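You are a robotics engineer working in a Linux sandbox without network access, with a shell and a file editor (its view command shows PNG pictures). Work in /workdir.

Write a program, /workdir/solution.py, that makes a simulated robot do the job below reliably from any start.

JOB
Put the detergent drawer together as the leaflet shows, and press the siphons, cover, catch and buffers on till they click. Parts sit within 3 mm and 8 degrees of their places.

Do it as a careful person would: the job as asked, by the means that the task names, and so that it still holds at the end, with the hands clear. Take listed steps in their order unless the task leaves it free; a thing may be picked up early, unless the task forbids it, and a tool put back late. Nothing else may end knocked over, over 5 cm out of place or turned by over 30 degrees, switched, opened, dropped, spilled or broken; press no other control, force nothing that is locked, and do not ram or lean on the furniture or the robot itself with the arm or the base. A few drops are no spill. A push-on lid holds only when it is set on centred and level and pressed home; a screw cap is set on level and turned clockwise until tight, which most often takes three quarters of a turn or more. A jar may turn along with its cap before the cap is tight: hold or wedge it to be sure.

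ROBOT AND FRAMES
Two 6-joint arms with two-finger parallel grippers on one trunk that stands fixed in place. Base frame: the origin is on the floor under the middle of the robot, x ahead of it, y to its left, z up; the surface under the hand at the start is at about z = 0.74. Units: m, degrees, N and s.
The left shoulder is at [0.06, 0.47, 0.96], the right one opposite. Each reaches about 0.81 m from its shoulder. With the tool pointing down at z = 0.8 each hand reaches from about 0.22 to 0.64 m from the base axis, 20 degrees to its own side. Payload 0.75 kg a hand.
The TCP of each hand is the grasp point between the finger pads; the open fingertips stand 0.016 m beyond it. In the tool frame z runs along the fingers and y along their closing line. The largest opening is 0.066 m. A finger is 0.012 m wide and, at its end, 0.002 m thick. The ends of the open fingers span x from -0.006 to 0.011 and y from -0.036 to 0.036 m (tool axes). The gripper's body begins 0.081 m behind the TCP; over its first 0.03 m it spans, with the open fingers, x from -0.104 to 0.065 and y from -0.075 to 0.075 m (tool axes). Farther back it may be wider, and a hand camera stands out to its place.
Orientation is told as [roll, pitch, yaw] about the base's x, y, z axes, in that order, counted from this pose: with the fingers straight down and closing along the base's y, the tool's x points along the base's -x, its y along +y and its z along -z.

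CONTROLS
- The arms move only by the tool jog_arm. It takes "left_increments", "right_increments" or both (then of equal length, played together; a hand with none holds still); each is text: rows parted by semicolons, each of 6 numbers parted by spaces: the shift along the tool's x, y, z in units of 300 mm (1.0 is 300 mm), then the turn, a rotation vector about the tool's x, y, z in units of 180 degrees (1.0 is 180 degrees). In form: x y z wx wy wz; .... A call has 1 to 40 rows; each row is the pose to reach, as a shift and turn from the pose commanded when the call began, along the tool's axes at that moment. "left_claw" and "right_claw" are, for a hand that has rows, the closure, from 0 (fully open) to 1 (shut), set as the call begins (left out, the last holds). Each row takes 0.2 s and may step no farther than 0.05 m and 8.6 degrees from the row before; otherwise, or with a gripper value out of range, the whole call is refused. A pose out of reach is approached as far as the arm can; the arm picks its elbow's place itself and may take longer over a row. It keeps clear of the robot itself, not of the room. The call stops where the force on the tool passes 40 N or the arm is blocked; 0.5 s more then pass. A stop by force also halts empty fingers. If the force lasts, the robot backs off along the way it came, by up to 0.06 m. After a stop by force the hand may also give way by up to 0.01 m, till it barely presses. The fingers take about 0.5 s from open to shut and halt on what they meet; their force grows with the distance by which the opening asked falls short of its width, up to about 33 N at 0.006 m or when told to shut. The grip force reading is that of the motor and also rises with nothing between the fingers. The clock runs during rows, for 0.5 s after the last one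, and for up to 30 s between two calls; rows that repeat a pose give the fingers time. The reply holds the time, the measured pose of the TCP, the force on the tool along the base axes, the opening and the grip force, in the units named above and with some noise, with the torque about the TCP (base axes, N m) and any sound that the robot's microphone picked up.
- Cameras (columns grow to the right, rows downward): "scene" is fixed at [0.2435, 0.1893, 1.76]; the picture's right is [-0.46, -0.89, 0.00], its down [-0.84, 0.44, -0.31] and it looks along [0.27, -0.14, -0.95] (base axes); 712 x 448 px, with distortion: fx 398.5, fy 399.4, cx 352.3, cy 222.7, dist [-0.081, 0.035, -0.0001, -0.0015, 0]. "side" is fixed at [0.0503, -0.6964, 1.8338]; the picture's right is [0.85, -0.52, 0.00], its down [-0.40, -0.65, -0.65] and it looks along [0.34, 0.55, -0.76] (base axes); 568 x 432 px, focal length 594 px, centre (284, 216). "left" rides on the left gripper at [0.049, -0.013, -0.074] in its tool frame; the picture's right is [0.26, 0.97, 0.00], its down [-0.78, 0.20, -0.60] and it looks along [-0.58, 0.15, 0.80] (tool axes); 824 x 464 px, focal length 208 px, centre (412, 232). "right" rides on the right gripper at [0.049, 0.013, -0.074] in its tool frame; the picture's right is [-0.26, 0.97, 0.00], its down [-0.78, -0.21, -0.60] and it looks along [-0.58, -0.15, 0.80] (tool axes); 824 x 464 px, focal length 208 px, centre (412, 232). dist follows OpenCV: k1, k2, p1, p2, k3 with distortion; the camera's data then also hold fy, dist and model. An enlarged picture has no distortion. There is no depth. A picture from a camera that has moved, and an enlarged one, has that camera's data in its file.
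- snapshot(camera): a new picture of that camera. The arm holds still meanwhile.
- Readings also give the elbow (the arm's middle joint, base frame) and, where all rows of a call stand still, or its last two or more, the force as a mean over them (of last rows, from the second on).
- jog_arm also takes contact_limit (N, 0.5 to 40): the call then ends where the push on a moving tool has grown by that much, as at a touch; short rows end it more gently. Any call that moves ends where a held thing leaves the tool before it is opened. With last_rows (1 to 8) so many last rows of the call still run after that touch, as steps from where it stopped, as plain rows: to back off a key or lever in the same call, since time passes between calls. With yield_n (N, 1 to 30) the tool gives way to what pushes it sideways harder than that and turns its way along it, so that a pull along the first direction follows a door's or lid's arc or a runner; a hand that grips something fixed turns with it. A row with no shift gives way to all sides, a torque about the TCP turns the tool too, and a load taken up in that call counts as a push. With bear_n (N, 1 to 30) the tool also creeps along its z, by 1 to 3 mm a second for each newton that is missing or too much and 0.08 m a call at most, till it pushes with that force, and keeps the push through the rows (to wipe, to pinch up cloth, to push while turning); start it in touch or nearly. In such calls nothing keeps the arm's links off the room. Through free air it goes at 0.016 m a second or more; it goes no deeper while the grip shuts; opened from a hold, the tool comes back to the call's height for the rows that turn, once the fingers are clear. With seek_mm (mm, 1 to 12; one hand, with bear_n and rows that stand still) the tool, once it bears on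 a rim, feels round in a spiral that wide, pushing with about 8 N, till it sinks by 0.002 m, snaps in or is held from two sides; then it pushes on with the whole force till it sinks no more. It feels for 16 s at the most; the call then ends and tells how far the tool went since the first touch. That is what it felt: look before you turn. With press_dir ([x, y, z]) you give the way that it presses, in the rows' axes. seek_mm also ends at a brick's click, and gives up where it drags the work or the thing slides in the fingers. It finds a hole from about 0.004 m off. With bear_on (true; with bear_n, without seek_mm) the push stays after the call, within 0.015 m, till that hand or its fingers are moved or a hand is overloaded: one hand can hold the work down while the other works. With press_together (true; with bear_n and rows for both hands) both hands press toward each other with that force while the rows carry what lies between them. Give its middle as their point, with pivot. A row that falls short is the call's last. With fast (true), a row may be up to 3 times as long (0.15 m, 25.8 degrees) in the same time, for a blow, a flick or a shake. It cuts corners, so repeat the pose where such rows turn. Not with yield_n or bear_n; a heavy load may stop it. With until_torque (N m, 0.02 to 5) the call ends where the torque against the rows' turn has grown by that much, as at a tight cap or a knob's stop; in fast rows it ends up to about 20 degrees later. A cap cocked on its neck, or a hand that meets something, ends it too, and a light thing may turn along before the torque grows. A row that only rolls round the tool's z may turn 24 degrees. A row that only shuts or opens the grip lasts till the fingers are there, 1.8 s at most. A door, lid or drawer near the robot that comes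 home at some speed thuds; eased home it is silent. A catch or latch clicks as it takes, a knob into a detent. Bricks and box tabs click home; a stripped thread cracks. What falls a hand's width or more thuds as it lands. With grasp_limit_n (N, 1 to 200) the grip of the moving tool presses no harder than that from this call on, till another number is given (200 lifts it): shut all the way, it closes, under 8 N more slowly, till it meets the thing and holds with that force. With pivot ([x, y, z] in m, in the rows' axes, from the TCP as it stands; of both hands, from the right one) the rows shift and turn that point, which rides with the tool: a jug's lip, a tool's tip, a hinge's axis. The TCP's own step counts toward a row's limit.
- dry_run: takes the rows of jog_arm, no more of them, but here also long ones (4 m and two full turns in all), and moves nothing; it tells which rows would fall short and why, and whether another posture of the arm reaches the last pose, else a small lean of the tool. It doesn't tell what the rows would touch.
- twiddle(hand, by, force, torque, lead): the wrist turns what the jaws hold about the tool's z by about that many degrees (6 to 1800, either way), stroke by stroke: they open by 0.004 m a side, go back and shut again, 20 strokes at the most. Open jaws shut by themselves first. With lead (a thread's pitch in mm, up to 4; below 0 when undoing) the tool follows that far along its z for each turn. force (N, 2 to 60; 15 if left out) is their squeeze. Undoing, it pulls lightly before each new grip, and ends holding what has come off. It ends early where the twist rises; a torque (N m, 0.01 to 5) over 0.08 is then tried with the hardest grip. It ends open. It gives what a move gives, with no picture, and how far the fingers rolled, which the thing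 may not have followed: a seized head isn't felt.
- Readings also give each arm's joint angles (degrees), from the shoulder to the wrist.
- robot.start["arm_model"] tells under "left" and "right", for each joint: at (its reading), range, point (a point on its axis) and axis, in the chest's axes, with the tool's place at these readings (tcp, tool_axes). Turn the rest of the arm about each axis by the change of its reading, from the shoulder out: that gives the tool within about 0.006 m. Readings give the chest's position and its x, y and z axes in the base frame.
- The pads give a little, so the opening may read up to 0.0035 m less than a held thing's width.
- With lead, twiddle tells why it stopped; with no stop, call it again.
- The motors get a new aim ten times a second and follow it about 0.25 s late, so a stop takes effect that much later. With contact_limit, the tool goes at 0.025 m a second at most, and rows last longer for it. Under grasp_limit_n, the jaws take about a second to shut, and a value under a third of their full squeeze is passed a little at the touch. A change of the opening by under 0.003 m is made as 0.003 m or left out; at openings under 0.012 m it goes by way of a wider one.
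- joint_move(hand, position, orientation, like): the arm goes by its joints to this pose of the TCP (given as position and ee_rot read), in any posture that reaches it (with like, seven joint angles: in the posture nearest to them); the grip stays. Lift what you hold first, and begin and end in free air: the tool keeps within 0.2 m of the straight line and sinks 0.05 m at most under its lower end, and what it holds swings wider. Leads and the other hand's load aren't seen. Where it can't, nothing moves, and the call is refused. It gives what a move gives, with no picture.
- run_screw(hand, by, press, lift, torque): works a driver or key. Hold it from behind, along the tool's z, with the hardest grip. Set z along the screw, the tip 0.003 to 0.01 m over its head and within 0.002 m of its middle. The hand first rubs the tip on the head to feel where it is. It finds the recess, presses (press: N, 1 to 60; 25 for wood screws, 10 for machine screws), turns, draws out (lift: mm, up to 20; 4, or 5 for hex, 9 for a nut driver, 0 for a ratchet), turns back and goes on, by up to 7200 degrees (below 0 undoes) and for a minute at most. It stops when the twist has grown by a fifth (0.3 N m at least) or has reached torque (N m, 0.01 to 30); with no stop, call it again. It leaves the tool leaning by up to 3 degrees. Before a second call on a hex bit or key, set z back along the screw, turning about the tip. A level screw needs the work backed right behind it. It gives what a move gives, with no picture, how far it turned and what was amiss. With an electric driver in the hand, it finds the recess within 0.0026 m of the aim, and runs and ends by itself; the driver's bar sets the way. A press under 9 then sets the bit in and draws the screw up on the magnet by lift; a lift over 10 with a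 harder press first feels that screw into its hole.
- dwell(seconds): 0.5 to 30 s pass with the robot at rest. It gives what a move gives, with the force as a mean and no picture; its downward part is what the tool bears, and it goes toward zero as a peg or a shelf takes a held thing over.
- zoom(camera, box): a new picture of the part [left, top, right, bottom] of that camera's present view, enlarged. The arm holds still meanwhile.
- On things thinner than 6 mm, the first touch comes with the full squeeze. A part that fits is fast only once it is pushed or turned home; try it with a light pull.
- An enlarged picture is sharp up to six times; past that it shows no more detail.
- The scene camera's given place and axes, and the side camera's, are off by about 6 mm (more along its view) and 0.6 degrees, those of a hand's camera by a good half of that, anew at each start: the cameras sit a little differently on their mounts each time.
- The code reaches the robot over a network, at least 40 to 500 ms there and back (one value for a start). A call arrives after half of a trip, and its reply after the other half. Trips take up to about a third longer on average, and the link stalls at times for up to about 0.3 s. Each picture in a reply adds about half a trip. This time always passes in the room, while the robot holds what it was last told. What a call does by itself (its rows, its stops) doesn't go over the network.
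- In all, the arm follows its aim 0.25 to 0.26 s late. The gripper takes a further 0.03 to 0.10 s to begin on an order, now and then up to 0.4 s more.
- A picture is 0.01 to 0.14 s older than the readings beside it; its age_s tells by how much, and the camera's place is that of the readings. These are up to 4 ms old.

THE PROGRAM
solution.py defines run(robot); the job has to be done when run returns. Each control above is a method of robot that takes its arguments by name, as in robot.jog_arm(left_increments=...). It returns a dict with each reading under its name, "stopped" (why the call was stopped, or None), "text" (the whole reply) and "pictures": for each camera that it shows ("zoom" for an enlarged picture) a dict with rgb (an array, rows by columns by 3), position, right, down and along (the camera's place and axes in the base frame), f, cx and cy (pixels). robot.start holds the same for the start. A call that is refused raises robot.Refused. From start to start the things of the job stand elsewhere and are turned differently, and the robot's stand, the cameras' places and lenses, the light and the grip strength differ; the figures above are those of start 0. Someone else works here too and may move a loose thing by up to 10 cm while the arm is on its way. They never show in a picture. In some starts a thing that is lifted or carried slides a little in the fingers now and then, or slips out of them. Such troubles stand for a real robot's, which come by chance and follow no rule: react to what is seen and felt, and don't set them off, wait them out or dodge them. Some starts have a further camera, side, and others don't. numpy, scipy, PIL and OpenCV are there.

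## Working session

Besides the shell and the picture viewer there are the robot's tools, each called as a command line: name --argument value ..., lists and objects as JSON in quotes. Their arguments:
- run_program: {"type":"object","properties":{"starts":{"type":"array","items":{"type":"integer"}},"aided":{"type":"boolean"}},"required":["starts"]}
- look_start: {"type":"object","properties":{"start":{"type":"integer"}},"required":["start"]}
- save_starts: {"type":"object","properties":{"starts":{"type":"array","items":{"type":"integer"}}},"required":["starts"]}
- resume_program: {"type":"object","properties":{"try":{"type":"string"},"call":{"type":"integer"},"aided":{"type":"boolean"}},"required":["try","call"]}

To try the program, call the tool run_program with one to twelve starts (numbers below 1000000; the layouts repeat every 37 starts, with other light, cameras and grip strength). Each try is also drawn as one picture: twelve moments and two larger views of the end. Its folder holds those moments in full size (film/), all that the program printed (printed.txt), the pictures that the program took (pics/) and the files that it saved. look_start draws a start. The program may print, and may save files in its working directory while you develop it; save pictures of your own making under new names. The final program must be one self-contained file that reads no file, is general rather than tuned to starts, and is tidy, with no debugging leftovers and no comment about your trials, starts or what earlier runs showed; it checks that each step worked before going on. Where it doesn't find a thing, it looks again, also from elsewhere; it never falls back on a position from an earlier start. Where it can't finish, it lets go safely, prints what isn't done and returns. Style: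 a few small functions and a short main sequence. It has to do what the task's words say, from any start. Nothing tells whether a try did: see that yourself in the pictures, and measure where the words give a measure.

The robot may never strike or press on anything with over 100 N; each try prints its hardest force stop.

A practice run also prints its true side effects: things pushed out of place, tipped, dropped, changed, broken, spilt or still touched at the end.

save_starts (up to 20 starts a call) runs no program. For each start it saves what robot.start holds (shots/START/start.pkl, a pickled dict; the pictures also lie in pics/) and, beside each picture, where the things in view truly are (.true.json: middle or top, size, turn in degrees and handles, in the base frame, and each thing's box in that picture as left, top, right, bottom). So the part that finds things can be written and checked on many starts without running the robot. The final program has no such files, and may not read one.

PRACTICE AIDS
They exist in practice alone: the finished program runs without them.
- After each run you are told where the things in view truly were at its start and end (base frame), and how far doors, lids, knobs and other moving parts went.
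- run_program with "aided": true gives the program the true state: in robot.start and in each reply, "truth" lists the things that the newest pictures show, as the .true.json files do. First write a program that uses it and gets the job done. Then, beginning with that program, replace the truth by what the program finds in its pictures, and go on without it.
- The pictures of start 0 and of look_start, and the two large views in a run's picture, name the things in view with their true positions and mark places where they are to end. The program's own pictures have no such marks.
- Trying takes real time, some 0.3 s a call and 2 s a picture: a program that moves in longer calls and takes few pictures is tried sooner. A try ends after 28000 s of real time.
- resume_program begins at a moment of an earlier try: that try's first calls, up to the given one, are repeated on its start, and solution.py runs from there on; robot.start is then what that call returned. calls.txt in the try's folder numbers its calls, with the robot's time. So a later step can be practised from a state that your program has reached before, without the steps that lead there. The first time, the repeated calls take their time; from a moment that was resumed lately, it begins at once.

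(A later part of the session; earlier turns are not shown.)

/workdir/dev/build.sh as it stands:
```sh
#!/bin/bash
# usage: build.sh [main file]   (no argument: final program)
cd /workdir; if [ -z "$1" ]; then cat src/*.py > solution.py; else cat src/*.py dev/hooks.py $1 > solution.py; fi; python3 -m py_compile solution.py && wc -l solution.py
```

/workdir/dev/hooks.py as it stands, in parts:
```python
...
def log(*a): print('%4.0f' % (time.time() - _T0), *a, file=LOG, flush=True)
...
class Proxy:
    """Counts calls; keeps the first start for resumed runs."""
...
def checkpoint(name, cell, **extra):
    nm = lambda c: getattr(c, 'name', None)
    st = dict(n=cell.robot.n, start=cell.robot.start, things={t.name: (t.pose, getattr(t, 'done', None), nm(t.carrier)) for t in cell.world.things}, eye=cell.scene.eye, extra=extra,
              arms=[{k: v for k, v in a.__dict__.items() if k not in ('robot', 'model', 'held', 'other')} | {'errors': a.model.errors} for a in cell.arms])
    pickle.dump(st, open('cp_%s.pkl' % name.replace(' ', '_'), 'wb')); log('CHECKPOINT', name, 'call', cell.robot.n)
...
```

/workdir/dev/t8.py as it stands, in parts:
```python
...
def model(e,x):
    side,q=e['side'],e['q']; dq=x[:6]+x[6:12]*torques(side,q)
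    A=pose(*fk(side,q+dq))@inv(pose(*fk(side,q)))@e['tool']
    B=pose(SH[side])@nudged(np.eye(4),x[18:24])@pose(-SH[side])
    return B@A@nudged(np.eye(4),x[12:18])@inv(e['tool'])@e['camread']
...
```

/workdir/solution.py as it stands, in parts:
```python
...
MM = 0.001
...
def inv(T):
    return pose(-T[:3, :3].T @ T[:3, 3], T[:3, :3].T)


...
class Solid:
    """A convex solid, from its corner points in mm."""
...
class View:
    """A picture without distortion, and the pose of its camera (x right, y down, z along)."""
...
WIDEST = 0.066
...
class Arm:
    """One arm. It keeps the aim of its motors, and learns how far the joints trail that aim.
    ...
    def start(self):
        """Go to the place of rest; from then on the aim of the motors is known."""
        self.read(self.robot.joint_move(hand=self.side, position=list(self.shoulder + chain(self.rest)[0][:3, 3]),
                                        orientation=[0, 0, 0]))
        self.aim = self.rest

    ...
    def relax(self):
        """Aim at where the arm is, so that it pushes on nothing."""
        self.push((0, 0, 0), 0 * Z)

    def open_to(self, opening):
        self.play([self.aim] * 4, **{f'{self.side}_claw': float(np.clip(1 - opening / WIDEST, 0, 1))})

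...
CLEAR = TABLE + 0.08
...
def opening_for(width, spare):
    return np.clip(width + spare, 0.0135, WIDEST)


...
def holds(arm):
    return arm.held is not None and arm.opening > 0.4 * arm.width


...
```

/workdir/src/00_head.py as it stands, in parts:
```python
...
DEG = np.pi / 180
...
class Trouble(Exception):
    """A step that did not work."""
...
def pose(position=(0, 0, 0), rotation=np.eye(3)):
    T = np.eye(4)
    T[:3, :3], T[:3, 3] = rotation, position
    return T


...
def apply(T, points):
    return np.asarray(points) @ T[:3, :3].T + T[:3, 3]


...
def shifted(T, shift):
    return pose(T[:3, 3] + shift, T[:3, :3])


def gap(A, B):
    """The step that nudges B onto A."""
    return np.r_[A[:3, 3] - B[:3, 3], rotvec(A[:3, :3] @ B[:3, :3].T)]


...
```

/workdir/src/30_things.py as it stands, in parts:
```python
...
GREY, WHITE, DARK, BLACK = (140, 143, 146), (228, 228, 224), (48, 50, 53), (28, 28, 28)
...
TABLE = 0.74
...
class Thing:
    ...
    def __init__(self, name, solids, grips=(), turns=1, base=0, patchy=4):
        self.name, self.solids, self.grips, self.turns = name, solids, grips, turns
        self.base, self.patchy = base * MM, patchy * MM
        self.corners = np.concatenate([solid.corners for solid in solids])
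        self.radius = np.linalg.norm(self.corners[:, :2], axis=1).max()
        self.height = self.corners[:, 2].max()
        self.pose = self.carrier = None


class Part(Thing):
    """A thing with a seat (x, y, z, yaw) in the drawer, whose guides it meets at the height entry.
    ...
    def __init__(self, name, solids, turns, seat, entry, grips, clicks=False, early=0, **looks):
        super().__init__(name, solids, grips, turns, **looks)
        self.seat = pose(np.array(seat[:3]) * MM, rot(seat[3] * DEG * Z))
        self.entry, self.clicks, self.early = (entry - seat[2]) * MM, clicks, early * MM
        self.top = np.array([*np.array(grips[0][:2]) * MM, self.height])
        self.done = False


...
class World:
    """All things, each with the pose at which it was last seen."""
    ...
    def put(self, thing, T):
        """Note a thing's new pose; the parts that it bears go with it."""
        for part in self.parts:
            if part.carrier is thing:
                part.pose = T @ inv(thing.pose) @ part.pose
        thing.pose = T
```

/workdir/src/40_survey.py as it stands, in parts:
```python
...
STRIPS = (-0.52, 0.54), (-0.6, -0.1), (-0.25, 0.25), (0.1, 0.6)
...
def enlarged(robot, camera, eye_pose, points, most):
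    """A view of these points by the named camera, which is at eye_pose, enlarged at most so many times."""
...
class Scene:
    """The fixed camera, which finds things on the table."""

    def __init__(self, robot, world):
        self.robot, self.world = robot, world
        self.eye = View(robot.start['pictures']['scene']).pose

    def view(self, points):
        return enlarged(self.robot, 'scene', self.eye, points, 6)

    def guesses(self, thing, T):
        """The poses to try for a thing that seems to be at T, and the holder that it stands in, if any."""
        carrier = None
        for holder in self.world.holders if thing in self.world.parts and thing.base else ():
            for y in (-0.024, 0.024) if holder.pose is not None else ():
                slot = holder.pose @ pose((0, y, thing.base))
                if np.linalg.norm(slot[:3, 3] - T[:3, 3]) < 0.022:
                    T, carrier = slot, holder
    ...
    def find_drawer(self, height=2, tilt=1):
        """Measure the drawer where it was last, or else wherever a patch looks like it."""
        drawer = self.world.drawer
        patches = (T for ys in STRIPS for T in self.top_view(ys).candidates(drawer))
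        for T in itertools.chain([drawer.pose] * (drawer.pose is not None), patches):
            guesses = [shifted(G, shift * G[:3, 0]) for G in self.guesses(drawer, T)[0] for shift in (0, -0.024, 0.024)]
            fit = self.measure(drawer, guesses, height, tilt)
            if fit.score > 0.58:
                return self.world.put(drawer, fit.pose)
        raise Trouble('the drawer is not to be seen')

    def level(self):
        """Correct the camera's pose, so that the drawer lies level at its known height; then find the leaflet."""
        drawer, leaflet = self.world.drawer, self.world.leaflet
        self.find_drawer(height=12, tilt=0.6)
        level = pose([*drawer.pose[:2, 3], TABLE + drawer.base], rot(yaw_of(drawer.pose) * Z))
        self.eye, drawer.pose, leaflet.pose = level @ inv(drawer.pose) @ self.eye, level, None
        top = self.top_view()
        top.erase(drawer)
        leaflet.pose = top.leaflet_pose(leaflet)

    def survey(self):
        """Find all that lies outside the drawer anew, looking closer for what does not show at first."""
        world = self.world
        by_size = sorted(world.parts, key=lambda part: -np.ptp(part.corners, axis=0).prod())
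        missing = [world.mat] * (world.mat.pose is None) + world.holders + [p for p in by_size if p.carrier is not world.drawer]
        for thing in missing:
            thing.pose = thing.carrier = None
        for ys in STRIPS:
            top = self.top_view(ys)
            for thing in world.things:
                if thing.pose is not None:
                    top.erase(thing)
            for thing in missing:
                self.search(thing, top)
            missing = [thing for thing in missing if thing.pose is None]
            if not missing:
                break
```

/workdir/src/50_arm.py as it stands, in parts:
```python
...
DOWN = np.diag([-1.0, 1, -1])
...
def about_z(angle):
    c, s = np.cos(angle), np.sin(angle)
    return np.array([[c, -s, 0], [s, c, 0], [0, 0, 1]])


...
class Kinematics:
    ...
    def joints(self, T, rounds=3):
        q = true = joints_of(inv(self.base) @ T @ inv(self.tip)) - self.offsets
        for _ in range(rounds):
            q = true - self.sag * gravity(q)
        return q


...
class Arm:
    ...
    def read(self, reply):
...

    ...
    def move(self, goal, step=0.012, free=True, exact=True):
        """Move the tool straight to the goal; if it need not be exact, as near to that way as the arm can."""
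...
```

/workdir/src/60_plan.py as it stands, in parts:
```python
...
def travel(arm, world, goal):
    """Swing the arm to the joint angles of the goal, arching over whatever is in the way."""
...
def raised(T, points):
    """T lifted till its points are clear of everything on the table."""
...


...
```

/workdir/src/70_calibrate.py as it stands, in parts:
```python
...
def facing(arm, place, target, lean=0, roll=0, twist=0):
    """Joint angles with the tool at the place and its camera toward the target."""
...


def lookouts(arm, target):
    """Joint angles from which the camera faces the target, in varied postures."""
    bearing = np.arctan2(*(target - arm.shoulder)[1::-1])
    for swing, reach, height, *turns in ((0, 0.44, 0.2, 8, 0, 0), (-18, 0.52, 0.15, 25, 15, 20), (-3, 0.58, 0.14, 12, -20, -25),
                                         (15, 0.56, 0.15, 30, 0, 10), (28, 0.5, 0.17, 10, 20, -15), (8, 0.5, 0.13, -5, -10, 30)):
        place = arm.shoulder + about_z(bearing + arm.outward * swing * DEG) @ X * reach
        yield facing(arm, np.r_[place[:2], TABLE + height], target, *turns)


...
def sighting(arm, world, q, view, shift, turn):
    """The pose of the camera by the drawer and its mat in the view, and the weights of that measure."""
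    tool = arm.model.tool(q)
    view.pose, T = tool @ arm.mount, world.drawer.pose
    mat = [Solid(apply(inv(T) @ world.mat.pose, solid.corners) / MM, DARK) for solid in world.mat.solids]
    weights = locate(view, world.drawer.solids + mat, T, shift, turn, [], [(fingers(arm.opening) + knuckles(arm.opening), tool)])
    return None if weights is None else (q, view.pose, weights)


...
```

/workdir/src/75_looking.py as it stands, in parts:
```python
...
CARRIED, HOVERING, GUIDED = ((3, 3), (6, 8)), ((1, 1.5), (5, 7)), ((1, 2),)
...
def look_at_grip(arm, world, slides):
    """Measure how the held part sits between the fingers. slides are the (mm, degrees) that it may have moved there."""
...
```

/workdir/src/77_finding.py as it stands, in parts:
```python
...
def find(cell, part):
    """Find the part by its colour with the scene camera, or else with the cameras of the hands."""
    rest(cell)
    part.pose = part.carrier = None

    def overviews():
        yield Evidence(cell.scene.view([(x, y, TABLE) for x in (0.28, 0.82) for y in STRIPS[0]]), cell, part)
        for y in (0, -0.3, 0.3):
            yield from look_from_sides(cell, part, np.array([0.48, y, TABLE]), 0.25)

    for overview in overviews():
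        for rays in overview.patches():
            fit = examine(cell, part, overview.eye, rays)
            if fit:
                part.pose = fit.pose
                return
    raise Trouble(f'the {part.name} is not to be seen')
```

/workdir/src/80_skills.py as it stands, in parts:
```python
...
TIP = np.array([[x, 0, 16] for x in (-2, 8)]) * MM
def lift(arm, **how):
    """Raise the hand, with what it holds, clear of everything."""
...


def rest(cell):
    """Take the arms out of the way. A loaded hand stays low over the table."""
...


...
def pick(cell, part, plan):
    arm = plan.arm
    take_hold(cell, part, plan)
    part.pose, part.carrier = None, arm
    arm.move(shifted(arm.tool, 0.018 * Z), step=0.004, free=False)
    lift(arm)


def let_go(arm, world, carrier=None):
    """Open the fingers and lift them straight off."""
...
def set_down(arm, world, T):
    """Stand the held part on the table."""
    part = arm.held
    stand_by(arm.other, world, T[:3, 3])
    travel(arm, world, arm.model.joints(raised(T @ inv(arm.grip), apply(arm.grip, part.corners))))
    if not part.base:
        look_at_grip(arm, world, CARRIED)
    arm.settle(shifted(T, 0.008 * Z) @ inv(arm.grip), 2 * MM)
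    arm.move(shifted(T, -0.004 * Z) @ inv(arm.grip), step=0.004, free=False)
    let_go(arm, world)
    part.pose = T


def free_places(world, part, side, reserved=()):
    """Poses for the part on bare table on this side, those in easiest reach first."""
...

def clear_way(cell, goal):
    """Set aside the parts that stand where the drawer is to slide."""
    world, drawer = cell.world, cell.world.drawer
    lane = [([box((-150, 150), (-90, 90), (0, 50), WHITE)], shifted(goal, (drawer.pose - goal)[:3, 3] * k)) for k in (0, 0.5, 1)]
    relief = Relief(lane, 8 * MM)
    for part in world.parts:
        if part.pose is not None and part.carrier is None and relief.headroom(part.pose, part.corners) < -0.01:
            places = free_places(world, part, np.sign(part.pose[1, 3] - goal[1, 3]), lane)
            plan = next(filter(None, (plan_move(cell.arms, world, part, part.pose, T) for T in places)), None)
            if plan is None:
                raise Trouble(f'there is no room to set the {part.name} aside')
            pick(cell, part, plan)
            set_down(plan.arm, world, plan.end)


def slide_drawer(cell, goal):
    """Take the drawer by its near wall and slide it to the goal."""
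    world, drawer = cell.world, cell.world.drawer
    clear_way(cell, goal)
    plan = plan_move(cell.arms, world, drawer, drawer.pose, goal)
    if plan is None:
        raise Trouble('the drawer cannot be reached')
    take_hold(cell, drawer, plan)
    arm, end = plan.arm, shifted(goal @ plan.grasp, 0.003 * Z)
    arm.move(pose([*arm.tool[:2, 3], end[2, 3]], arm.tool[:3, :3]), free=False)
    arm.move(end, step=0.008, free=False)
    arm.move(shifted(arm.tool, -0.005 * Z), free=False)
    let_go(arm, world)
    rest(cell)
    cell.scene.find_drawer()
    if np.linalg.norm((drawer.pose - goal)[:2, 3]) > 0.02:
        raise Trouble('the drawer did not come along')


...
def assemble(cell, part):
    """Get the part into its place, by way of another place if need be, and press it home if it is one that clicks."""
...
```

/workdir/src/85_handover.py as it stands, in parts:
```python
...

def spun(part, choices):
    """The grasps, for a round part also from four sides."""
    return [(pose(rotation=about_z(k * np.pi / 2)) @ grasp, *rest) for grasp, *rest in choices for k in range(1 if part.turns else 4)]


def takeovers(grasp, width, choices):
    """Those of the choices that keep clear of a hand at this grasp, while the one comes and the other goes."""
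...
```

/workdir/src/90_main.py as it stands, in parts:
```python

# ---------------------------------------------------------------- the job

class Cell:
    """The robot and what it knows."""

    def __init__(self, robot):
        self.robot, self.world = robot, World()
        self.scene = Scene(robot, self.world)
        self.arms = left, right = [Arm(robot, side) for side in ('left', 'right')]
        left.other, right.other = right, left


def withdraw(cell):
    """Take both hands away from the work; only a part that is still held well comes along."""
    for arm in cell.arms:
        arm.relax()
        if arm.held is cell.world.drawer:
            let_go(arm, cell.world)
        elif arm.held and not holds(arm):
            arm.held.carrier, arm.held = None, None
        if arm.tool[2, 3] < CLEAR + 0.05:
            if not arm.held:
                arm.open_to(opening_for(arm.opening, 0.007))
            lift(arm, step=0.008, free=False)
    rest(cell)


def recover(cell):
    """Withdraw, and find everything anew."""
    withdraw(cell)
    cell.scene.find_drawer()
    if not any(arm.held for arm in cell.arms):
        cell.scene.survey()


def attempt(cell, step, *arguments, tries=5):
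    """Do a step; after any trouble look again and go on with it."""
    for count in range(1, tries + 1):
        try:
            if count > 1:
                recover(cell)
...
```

View /workdir/v/dm.jpg

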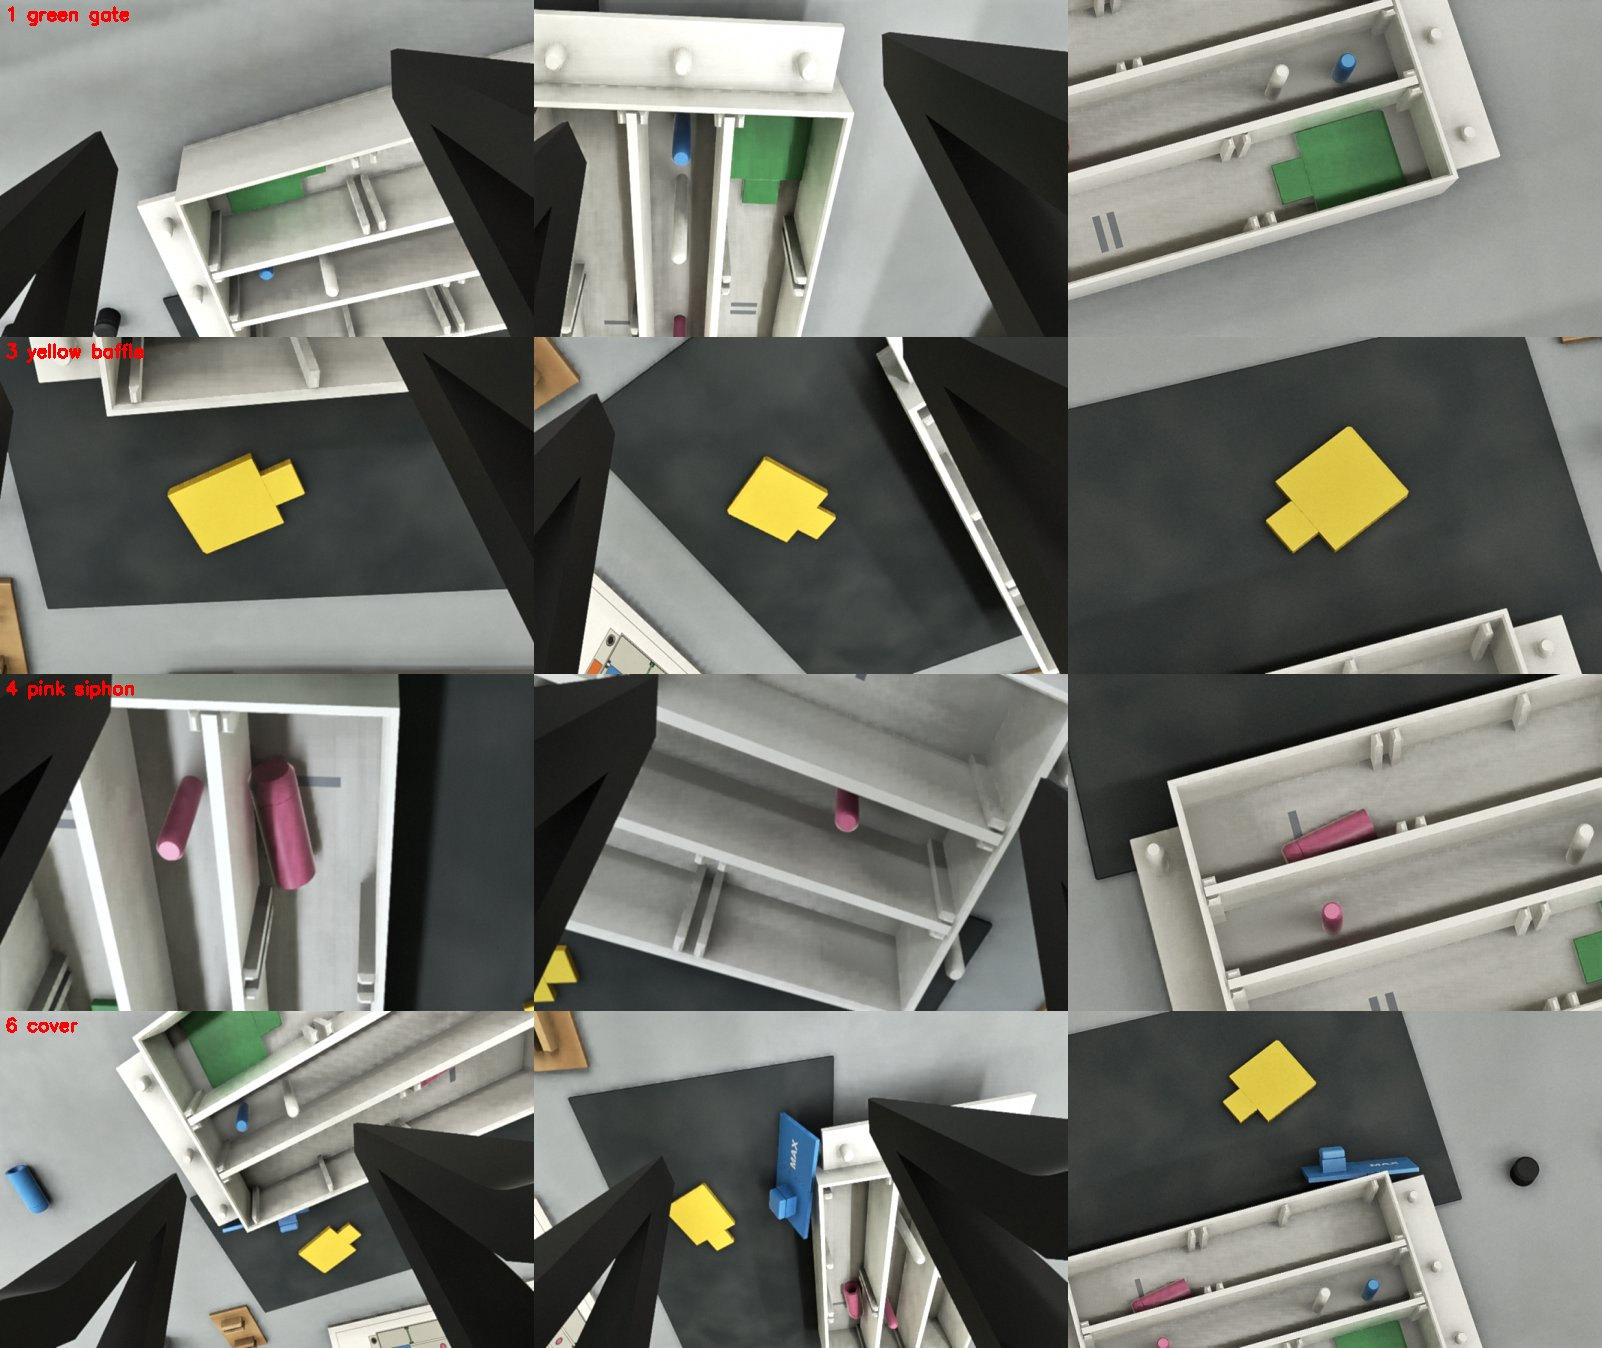

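```bash
cd /workdir; rm -rf bak/src_c; cp -r src bak/src_c; df -h /workdir | tail -1; du -sh runs; python3 - <<'E'
import re
def sub(f,a,b,n=1):
    s=open(f).read(); assert s.count(a)>=1,(f,a); open(f,'w').write(s.replace(a,b,n))
sub('src/85_handover.py','''def spun(part, choices):
    """The grasps, for a round part also from four sides."""
    return [(pose(rotation=about_z(k * np.pi / 2)) @ grasp, *rest) for grasp, *rest in choices for k in range(1 if part.turns else 4)]


''','')
sub('src/80_skills.py','''    if not part.base:
        look_at_grip(arm, world, CARRIED)
''','''    look_at_grip(arm, world, CARRIED)
''')
sub('src/80_skills.py','''def clear_way(cell, goal):''','''def put_away(cell):
    """Lay whatever the hands hold on a free spot of the table, however they hold it."""
    for arm in filter(lambda arm: arm.held, cell.arms):
        part, spots = arm.held, free_places(cell.world, arm.held, arm.outward)
        if not spots:
            raise Trouble(f'there is no room to lay the {part.name} down')
        points = np.r_[TIP, apply(arm.grip, part.corners)]
        tool = pose(spots[0][:3, 3], DOWN)
        tool = shifted(tool, (TABLE - apply(tool, points)[:, 2].min()) * Z)
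        travel(arm, cell.world, arm.model.joints(raised(tool, points)))
        arm.move(tool, step=0.006, free=False)
        let_go(arm, cell.world)
        part.lose()


def clear_way(cell, goal):''')
sub('src/80_skills.py','''    """Take the drawer by its near wall and slide it to the goal."""
    world, drawer = cell.world, cell.world.drawer
    clear_way(cell, goal)
''','''    """Unless the drawer is at the goal, take it by its near wall and slide it there."""
    world, drawer = cell.world, cell.world.drawer
    if arrived(drawer, goal):
        return
    put_away(cell)
    clear_way(cell, goal)
''')
sub('src/80_skills.py','''    if np.linalg.norm((drawer.pose - goal)[:2, 3]) > 0.02:
''','''    if not arrived(drawer, goal):
''')
sub('src/80_skills.py','''def slide_drawer(cell, goal):''','''def arrived(drawer, goal):
    miss = gap(drawer.pose, goal)
    return np.linalg.norm(miss[:2]) < 0.02 and abs(miss[5]) < 12 * DEG


def slide_drawer(cell, goal):''')
sub('src/30_things.py','''        self.done = False
''','''        self.done = self.fallen = False

    def lose(self):
        """From now on the part may lie anywhere and anyhow."""
        self.pose, self.carrier, self.fallen = None, None, True
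''')
sub('src/90_main.py','''            arm.held.carrier, arm.held = None, None
''','''            arm.held.lose()
            arm.held = None
''')
sub('src/75_looking.py','''        part.pose = part.carrier = None
''','''        part.lose()
''')
sub('src/77_finding.py','''    part.pose = part.carrier = None
''','''    part.lose()
''')
s=open('src/90_main.py').read()
s+='''

def finish(cell):
    """Leave the hands empty and clear of the work, and the drawer on its mat."""
    withdraw(cell)
    put_away(cell)
    slide_drawer(cell, cell.home)
    rest(cell)


def run(robot):
    cell = Cell(robot)
    try:
        attempt(cell, look_round)
        for arm in cell.arms:
            attempt(cell, calibrate, arm)
        for part in cell.world.parts:
            attempt(cell, assemble, part)
    except (Trouble, robot.Refused):
        pass
'''
print(s[-1500:])
E
```

```text
/dev/vda        252G  5.9G   76G   8% /
4.4G	runs
t arm.held:
                arm.open_to(opening_for(arm.opening, 0.007))
            lift(arm, step=0.008, free=False)
    rest(cell)


def recover(cell):
    """Withdraw, and find everything anew."""
    withdraw(cell)
    cell.scene.find_drawer()
    if not any(arm.held for arm in cell.arms):
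        cell.scene.survey()


def attempt(cell, step, *arguments, tries=5):
    """Do a step; after any trouble look again and go on with it."""
    for count in range(1, tries + 1):
        try:
            if count > 1:
                recover(cell)
            return step(cell, *arguments)
        except (Trouble, cell.robot.Refused) as trouble:
            print(f'Trouble: {trouble}.')
            log('TROUBLE', trouble, traceback.format_exc().split('\n')[-4:-3])
            if count == tries:
                raise


def look_round(cell):
    for arm in cell.arms:
        arm.start()
    cell.scene.level()
    cell.scene.survey()
    if cell.world.mat.pose is None:
        raise Trouble('the mat is not to be seen')


def finish(cell):
    """Leave the hands empty and clear of the work, and the drawer on its mat."""
    withdraw(cell)
    put_away(cell)
    slide_drawer(cell, cell.home)
    rest(cell)


def run(robot):
    cell = Cell(robot)
    try:
        attempt(cell, look_round)
        for arm in cell.arms:
            attempt(cell, calibrate, arm)
        for part in cell.world.parts:
            attempt(cell, assemble, part)
    except (Trouble, robot.Refused):
        pass
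```

```bash
cd /workdir; python3 - <<'E'
def sub(f,a,b,n=1):
    s=open(f).read(); assert s.count(a)>=1,(f,a); open(f,'w').write(s.replace(a,b,n))
sub('src/40_survey.py','''    """The fixed camera, which finds things on the table."""

    def __init__(self, robot, world):
        self.robot, self.world = robot, world
        self.eye = View(robot.start['pictures']['scene']).pose

    def view(self, points):
        return enlarged(self.robot, 'scene', self.eye, points, 6)
''','''    """A camera that overlooks the table from the pose eye, and finds things on it."""

    def __init__(self, robot, world, camera, eye):
        self.robot, self.world, self.camera, self.eye = robot, world, camera, eye

    def view(self, points):
        return enlarged(self.robot, self.camera, self.eye, points, 6)
''')
sub('src/40_survey.py','''        """Measure the drawer where it was last, or else wherever a patch looks like it."""''','''        """Measure the drawer where it was last, or else wherever a patch looks like it; tell whether it was seen."""''')
sub('src/40_survey.py','''                return self.world.put(drawer, fit.pose)
        raise Trouble('the drawer is not to be seen')
''','''                self.world.put(drawer, fit.pose)
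                return True
        return False
''')
sub('src/40_survey.py','''        self.find_drawer(height=12, tilt=0.6)
''','''        if not self.find_drawer(height=12, tilt=0.6):
            raise Trouble('the drawer is not to be seen')
''')
sub('src/40_survey.py','''        """Find all that lies outside the drawer anew, looking closer for what does not show at first."""''','''        """Find all that stands outside the drawer anew, looking closer for what does not show at first."""''')
sub('src/40_survey.py','''            thing.pose = thing.carrier = None
        for ys in STRIPS:
''','''            thing.pose = thing.carrier = None
        missing = [thing for thing in missing if not thing.fallen]
        for ys in STRIPS:
''')
sub('src/30_things.py','''        self.pose = self.carrier = None


class Part''','''        self.pose, self.carrier, self.fallen = None, None, False

    def lose(self):
        """From now on the thing may lie anywhere and anyhow."""
        self.pose, self.carrier, self.fallen = None, None, True


class Part''')
sub('src/30_things.py','''        self.done = self.fallen = False

    def lose(self):
        """From now on the part may lie anywhere and anyhow."""
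        self.pose, self.carrier, self.fallen = None, None, True
''','''        self.done = False
''')
sub('src/70_calibrate.py','''    mat = [Solid(apply(inv(T) @ world.mat.pose, solid.corners) / MM, DARK) for solid in world.mat.solids]
''','''    mat = [Solid(apply(inv(T) @ world.mat.pose, s.corners) / MM, DARK) for s in world.mat.solids if world.mat.pose is not None]
''')
sub('src/70_calibrate.py','''    cell.scene.find_drawer()
''','''    find_drawer(cell)
''')
sub('src/70_calibrate.py','''def lookouts(arm, target):''','''def find_drawer(cell):
    """Find the drawer with the scene camera, or else with the camera of a free hand from high above."""
    if cell.scene.find_drawer():
        return
    for arm in (arm for arm in cell.arms if not arm.held):
        arm.open_to(WIDEST)
        travel(arm, cell.world, facing(arm, np.array([0.34, 0.12 * arm.outward, TABLE + 0.26]), np.array([0.6, 0, TABLE])))
        seen = Scene(cell.robot, cell.world, arm.side, arm.tool @ arm.mount).find_drawer(height=6, tilt=3)
        travel(arm, cell.world, arm.rest)
        if seen:
            return
    raise Trouble('the drawer is not to be seen')


def lookouts(arm, target):''')
sub('src/80_skills.py','''    cell.scene.find_drawer()
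''','''    find_drawer(cell)
''')
sub('src/80_skills.py','''    part.pose, part.carrier = None, arm
''','''    part.pose, part.carrier, part.fallen = None, arm, False
''')
open('src/90_main.py','w').write('''
# ---------------------------------------------------------------- the job

DRAWN = 0.14    # the drawer is drawn this far toward the robot, so that the hands reach into all of it


class Cell:
    """The robot and what it knows. home is the pose at which the drawer stood at first."""

    def __init__(self, robot):
        self.robot, self.world, self.home = robot, World(), None
        self.scene = Scene(robot, self.world, 'scene', View(robot.start['pictures']['scene']).pose)
        self.arms = left, right = [Arm(robot, side) for side in ('left', 'right')]
        left.other, right.other = right, left


def withdraw(cell):
    """Take both hands away from the work; only a part that is still held well comes along."""
    for arm in cell.arms:
        arm.relax()
        if arm.held is cell.world.drawer:
            let_go(arm, cell.world)
        elif arm.held and not holds(arm):
            arm.held.lose()
            arm.held = None
        if arm.tool[2, 3] < CLEAR + 0.05:
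            if not arm.held:
                arm.open_to(opening_for(arm.opening, 0.007))
            lift(arm, step=0.008, free=False)
    rest(cell)


def recover(cell):
    """Withdraw, and find everything anew."""
    withdraw(cell)
    find_drawer(cell)
    if not any(arm.held for arm in cell.arms):
        cell.scene.survey()


def attempt(cell, step, *arguments, tries=7):
    """Do a step; after any trouble look again and go on with it. Tell whether it was done."""
    for count in range(tries):
        try:
            if count:
                recover(cell)
            step(cell, *arguments)
            return True
        except (Trouble, cell.robot.Refused) as trouble:
            print(f'Trouble: {trouble}.')
            log('TROUBLE', trouble, traceback.format_exc().split('\\n')[-4:-3])
    return False


def look_round(cell):
    for arm in cell.arms:
        arm.start()
    cell.scene.level()
    cell.scene.survey()
    cell.home = cell.world.drawer.pose


def put_on(cell, part):
    """Slide the drawer to where this part's seat is in reach, and put the part on. The front goes on last, at home."""
    slide_drawer(cell, shifted(cell.home, -DRAWN * cell.home[:3, 1] * (part is not cell.world.parts[-1])))
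    assemble(cell, part)


def finish(cell):
    """Leave the hands empty and clear of the work, and the drawer at home."""
    withdraw(cell)
    put_away(cell)
    if cell.home is not None:
        slide_drawer(cell, cell.home)
    rest(cell)


def run(robot):
    cell = Cell(robot)
    steps = [(look_round,)] + [(calibrate, arm) for arm in cell.arms] + [(put_on, part) for part in cell.world.parts]
    for step in steps:
        if not attempt(cell, *step):
            break
    attempt(cell, finish, tries=3)
    left_over = [part.name for part in cell.world.parts if not part.done]
    print(f'Not done: {", ".join(left_over)}.' if left_over else 'The drawer is put together.')
''')
open('dev/build.sh','w').write('''#!/bin/bash
# usage: build.sh [main file]   (no argument: final program)
cd /workdir; if [ -z "$1" ]; then cat src/*.py | grep -vE '^\\s*(h = [^;]*; )?(log|dump)\\(|^\\s*T0 = arm.tool$' > solution.py; else cat src/*.py dev/hooks.py $1 > solution.py; fi; python3 -m py_compile solution.py && wc -l solution.py
''')
open('dev/m4.py','w').write('''_put_on = put_on
def put_on(cell, part):
    _put_on(cell, part); checkpoint(part.name, cell, home=cell.home)
_cal = calibrate
def calibrate(cell, arm):
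    _cal(cell, arm); checkpoint('cal', cell, home=cell.home)
_run = run
def run(real):
    try: _run(Proxy(real))
    except Exception as t:
        print('FAILED', repr(t)); log(traceback.format_exc())
    print('real %.0f' % (time.time() - _T0))
''')
E
dev/build.sh; grep -nE "log|dump|traceback" solution.py; python3 -m pyflakes solution.py 2>&1 | head
```

```text
1891 solution.py
478:    logs = np.log(np.asarray(colours) + 8.0)
479:    return logs - 0.65 * logs.mean(-1, keepdims=True)
508:            use = bare & (abs(np.log(rgb / light)).max(-1) < tolerance)
509:            light = np.exp(terms @ np.linalg.lstsq(terms[use][::7], np.log(rgb[use][::7]), rcond=None)[0])
532:        mask = cv2.morphologyEx(mask, cv2.MORPH_CLOSE, cv2.getStructuringElement(cv2.MORPH_ELLIPSE, (size, size)))
python3.13: No module named pyflakes
```

run_program --starts '[39,45]'

```text
start 39: the program ran to its end; ended at 1030 s after 618 calls; force stops 0; side effects: none; picture: runs/036_start39/film.png
truly, at the start (base frame, m): long divider middle [0.555, 0.275, 0.768], turned 1.0 degrees; long divider middle [0.556, 0.227, 0.768], turned 1.0 degrees; liquid gate middle [0.653, -0.196, 0.776], turned -89.0 degrees; prewash baffle middle [0.701, -0.195, 0.776], turned -89.0 degrees; powder sieve middle [0.646, -0.324, 0.771], turned -78.0 degrees; drawer front middle [0.467, 0.345, 0.77], turned -97.0 degrees; blue siphon middle [0.595, -0.212, 0.76], turned -127.0 degrees; pink siphon middle [0.525, -0.192, 0.76], turned -112.0 degrees; softener cover middle [0.542, -0.328, 0.749], turned -96.0 degrees; rubber buffer middle [0.414, -0.118, 0.748], turned -58.0 degrees; rubber buffer middle [0.448, -0.182, 0.748], turned -110.0 degrees; release catch middle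 [0.412, -0.226, 0.749], turned -76.0 degrees; detergent drawer middle [0.55, 0.018, 0.773], turned -90.0 degrees; divider holder middle [0.555, 0.253, 0.748], turned -89.0 degrees
truly, at the end (base frame, m): long divider middle [0.522, 0.018, 0.77], turned -91.0 degrees; long divider middle [0.567, 0.016, 0.77], turned 89.0 degrees; liquid gate middle [0.499, -0.002, 0.778], turned 0.0 degrees; prewash baffle middle [0.589, 0.036, 0.778], turned 0.0 degrees; powder sieve middle [0.589, -0.056, 0.778], turned -91.0 degrees; drawer front middle [0.547, 0.15, 0.778], turned -91.0 degrees; blue siphon middle [0.543, -0.067, 0.768], turned -111.0 degrees; pink siphon middle [0.545, 0.079, 0.768], turned -113.0 degrees; softener cover middle [0.544, -0.049, 0.802], turned -91.0 degrees; rubber buffer middle [0.593, -0.112, 0.787], turned -8.0 degrees; rubber buffer middle [0.493, -0.11, 0.787], turned -59.0 degrees; release catch middle [0.543, -0.111, 0.788], turned -90.0 degrees
Trouble: the fingers did not close on the far divider.
The drawer is put together.

start 45: the program ran to its end; ended at 893 s after 536 calls; force stops 0; side effects: none; picture: runs/036_start45/film.png
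truly, at the start (base frame, m): long divider middle [0.574, 0.302, 0.768], turned 2.0 degrees; long divider middle [0.576, 0.255, 0.768], turned 2.0 degrees; liquid gate middle [0.621, -0.22, 0.776], turned -90.0 degrees; prewash baffle middle [0.669, -0.22, 0.776], turned -90.0 degrees; powder sieve middle [0.627, -0.328, 0.771], turned -102.0 degrees; drawer front middle [0.638, 0.41, 0.77], turned -115.0 degrees; blue siphon middle [0.531, -0.172, 0.76], turned -93.0 degrees; pink siphon middle [0.544, -0.261, 0.76], turned -65.0 degrees; softener cover middle [0.545, -0.341, 0.749], turned -90.0 degrees; rubber buffer middle [0.377, -0.166, 0.748], turned -75.0 degrees; rubber buffer middle [0.418, -0.223, 0.748], turned -92.0 degrees; release catch middle [0.393, -0.304, 0.749], turned -70.0 degrees; gate holder middle [0.645, -0.22, 0.748], turned -90.0 degrees; detergent drawer middle [0.55, 0.018, 0.773], turned -90.0 degrees; leaflet middle [0.825, -0.11, 0.873], turned -88.0 degrees
truly, at the end (base frame, m): long divider middle [0.526, 0.018, 0.77], turned -90.0 degrees; long divider middle [0.571, 0.018, 0.77], turned 90.0 degrees; liquid gate middle [0.504, -0.002, 0.778], turned 0.0 degrees; prewash baffle middle [0.593, 0.038, 0.778], turned 0.0 degrees; powder sieve middle [0.627, -0.328, 0.771], turned -102.0 degrees; drawer front middle [0.638, 0.41, 0.77], turned -115.0 degrees; blue siphon middle [0.531, -0.172, 0.76], turned -93.0 degrees; pink siphon middle [0.548, 0.08, 0.77], turned 42.0 degrees; softener cover middle [0.545, -0.341, 0.749], turned -90.0 degrees; rubber buffer middle [0.377, -0.166, 0.748], turned -75.0 degrees; rubber buffer middle [0.418, -0.223, 0.748], turned -92.0 degrees; release catch middle [0.393, -0.304, 0.749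], turned -70.0 degrees
Trouble: the pink siphon is not to be seen.
Trouble: the pink siphon is not to be seen.
Trouble: the pink siphon is not to be seen.
Trouble: the pink siphon is not to be seen.
Trouble: the pink siphon is not to be seen.
Trouble: the pink siphon is not to be seen.
Trouble: the pink siphon is not to be seen.
Not done: pink siphon, blue siphon, cover, sieve, far buffer, near buffer, catch, front.
```

```bash
cd /workdir; ls runs/036_start45/pics | wc -l; grep -n "" runs/036_start45/calls.txt | sed -n '285,335p' | cut -c1-120
```

```text
516
285:285 417.2 s jog_arm
286:286 418.8 s jog_arm
287:287 423.5 s jog_arm
288:288 423.6 s zoom
289:289 429.7 s jog_arm
290:290 430.5 s jog_arm
291:291 430.6 s zoom
292:292 436.0 s jog_arm
293:293 437.4 s jog_arm
294:294 442.0 s jog_arm
295:295 442.1 s zoom
296:296 448.1 s jog_arm
297:297 448.9 s jog_arm
298:298 449.0 s zoom
299:299 454.3 s jog_arm
300:300 455.5 s jog_arm
301:301 456.7 s jog_arm
302:302 456.8 s zoom
303:303 458.4 s zoom
304:304 459.1 s zoom
305:305 459.4 s zoom
306:306 459.6 s zoom
307:307 460.1 s zoom
308:308 460.4 s zoom
309:309 460.9 s zoom
310:310 461.1 s zoom
311:311 461.5 s zoom
312:312 461.7 s zoom
313:313 461.9 s zoom
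314:314 463.6 s jog_arm
315:315 469.1 s jog_arm
316:316 469.9 s jog_arm
317:317 470.0 s zoom
318:318 475.3 s jog_arm
319:319 475.4 s zoom
320:320 481.5 s jog_arm
321:321 482.7 s jog_arm
322:322 484.1 s jog_arm
323:323 488.9 s jog_arm
324:324 488.9 s zoom
325:325 495.1 s jog_arm
326:326 495.9 s jog_arm
327:327 495.9 s zoom
328:328 501.1 s jog_arm
329:329 502.6 s jog_arm
330:330 507.1 s jog_arm
331:331 507.2 s zoom
332:332 513.3 s jog_arm
333:333 514.1 s jog_arm
334:334 514.2 s zoom
335:335 519.4 s jog_arm
```

```bash
cd /workdir; sed -n '222,275p' runs/036_start45/calls.txt | awk '{printf "%s:%s:%s ", $1,$2,$4}'; echo; ls runs/036_start45/pics | head -8; ls runs/036_start45/pics | sed -n '170,230p' | grep png | tr '\n' ' '
```

```text
222:324.6:jog_arm 223:326.0:jog_arm 224:326.1:snapshot 225:326.5:zoom 226:326.6:zoom 227:329.2:jog_arm 228:330.4:jog_arm 229:331.6:jog_arm 230:333.1:jog_arm 231:334.2:jog_arm 232:334.3:snapshot 233:334.9:zoom 234:335.1:zoom 235:337.1:jog_arm 236:338.5:jog_arm 237:340.1:jog_arm 238:340.2:snapshot 239:340.5:zoom 240:340.9:zoom 241:344.4:jog_arm 242:348.5:jog_arm 243:348.6:zoom 244:350.2:jog_arm 245:351.4:jog_arm 246:353.0:jog_arm 247:355.0:jog_arm 248:357.2:jog_arm 249:363.0:jog_arm 250:363.8:jog_arm 251:363.9:snapshot 252:364.4:zoom 253:364.6:zoom 254:367.0:jog_arm 255:367.1:snapshot 256:367.6:zoom 257:367.7:zoom 258:369.8:jog_arm 259:371.0:jog_arm 260:371.1:snapshot 261:371.7:zoom 262:371.8:zoom 263:374.1:jog_arm 264:375.3:jog_arm 265:375.4:snapshot 266:376.0:zoom 267:376.2:zoom 268:378.1:jog_arm 269:379.5:jog_arm 270:381.1:jog_arm 271:381.2:snapshot 272:381.8:zoom 273:381.9:zoom 274:386.9:jog_arm 275:392.4:jog_arm 
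000_left.json
000_left.png
000_right.json
000_right.png
000_scene.json
000_scene.png
000_side.json
000_side.png
185_left.png 186_zoom.png 187_zoom.png 189_left.png 190_zoom.png 191_zoom.png 196_left.png 197_zoom.png 198_zoom.png 204_zoom.png 212_right.png 213_zoom.png 214_zoom.png 216_right.png 217_zoom.png 218_zoom.png 221_right.png 222_zoom.png 223_zoom.png 230_right.png 231_zoom.png 232_zoom.png 236_right.png 237_zoom.png 238_zoom.png 241_zoom.png 249_right.png 250_zoom.png 251_zoom.png 253_right.png 254_zoom.png 
```

```bash
cd /workdir/runs/036_start45/pics; ls *.png | awk -F_ '$1>=254 && $1<=300' | tr '\n' ' '; cat /workdir/dev/mont.py; python3 /workdir/dev/mont.py /workdir/v/m.jpg 3 520 $(ls *.png | awk -F_ '$1>=263 && $1<=283' | head -12)
```

```text
254_zoom.png 255_zoom.png 260_right.png 261_zoom.png 262_zoom.png 268_right.png 269_zoom.png 270_zoom.png 274_right.png 275_zoom.png 276_zoom.png 280_zoom.png 289_right.png 290_zoom.png 291_zoom.png 293_right.png 294_zoom.png 295_zoom.png 298_right.png 299_zoom.png 300_zoom.png import cv2,numpy as np,sys
def mont(files,out,cols=2,size=None):
    ims=[cv2.imread(f) if isinstance(f,str) else f for f in files]
    if size: ims=[cv2.resize(i,(size,int(i.shape[0]*size/i.shape[1])),interpolation=cv2.INTER_AREA) for i in ims]
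    H=max(i.shape[0] for i in ims); W=max(i.shape[1] for i in ims)
    rows=(len(ims)+cols-1)//cols
    M=np.zeros((rows*H,cols*W,3),np.uint8)
    for k,i in enumerate(ims):
        M[k//cols*H:k//cols*H+i.shape[0],k%cols*W:k%cols*W+i.shape[1]]=i
    cv2.imwrite(out,M)
if __name__=='__main__':
    a=sys.argv[1:]
    mont(a[3:],a[0],int(a[1]),int(a[2]) or None)
```

View /workdir/v/m.jpg

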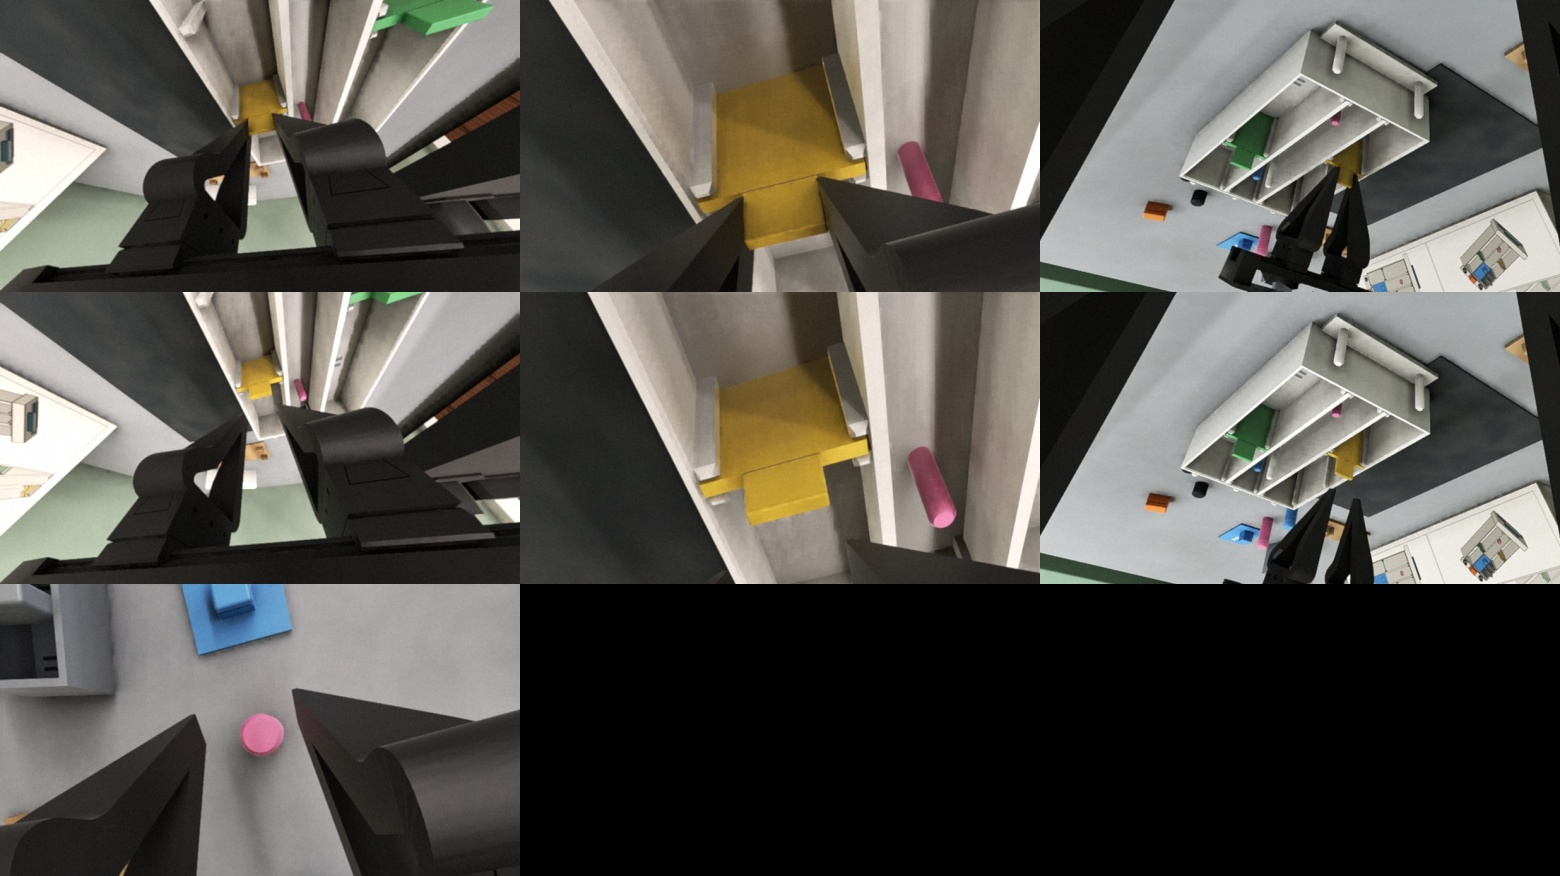

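```bash
cd /workdir/runs/036_start45/pics; ls *.png | awk -F_ '$1>=298 && $1<=345' | tr '\n' ' '; python3 /workdir/dev/mont.py /workdir/v/m.jpg 3 520 $(ls *.png | awk -F_ '$1>=298 && $1<=345' | head -15)
```

```text
298_right.png 299_zoom.png 300_zoom.png 303_right.png 304_zoom.png 305_zoom.png 309_right.png 310_zoom.png 311_zoom.png 316_zoom.png 320_zoom.png 323_zoom.png 328_zoom.png 331_zoom.png 336_zoom.png 339_zoom.png 343_zoom.png 344_zoom.png 345_zoom.png 
```

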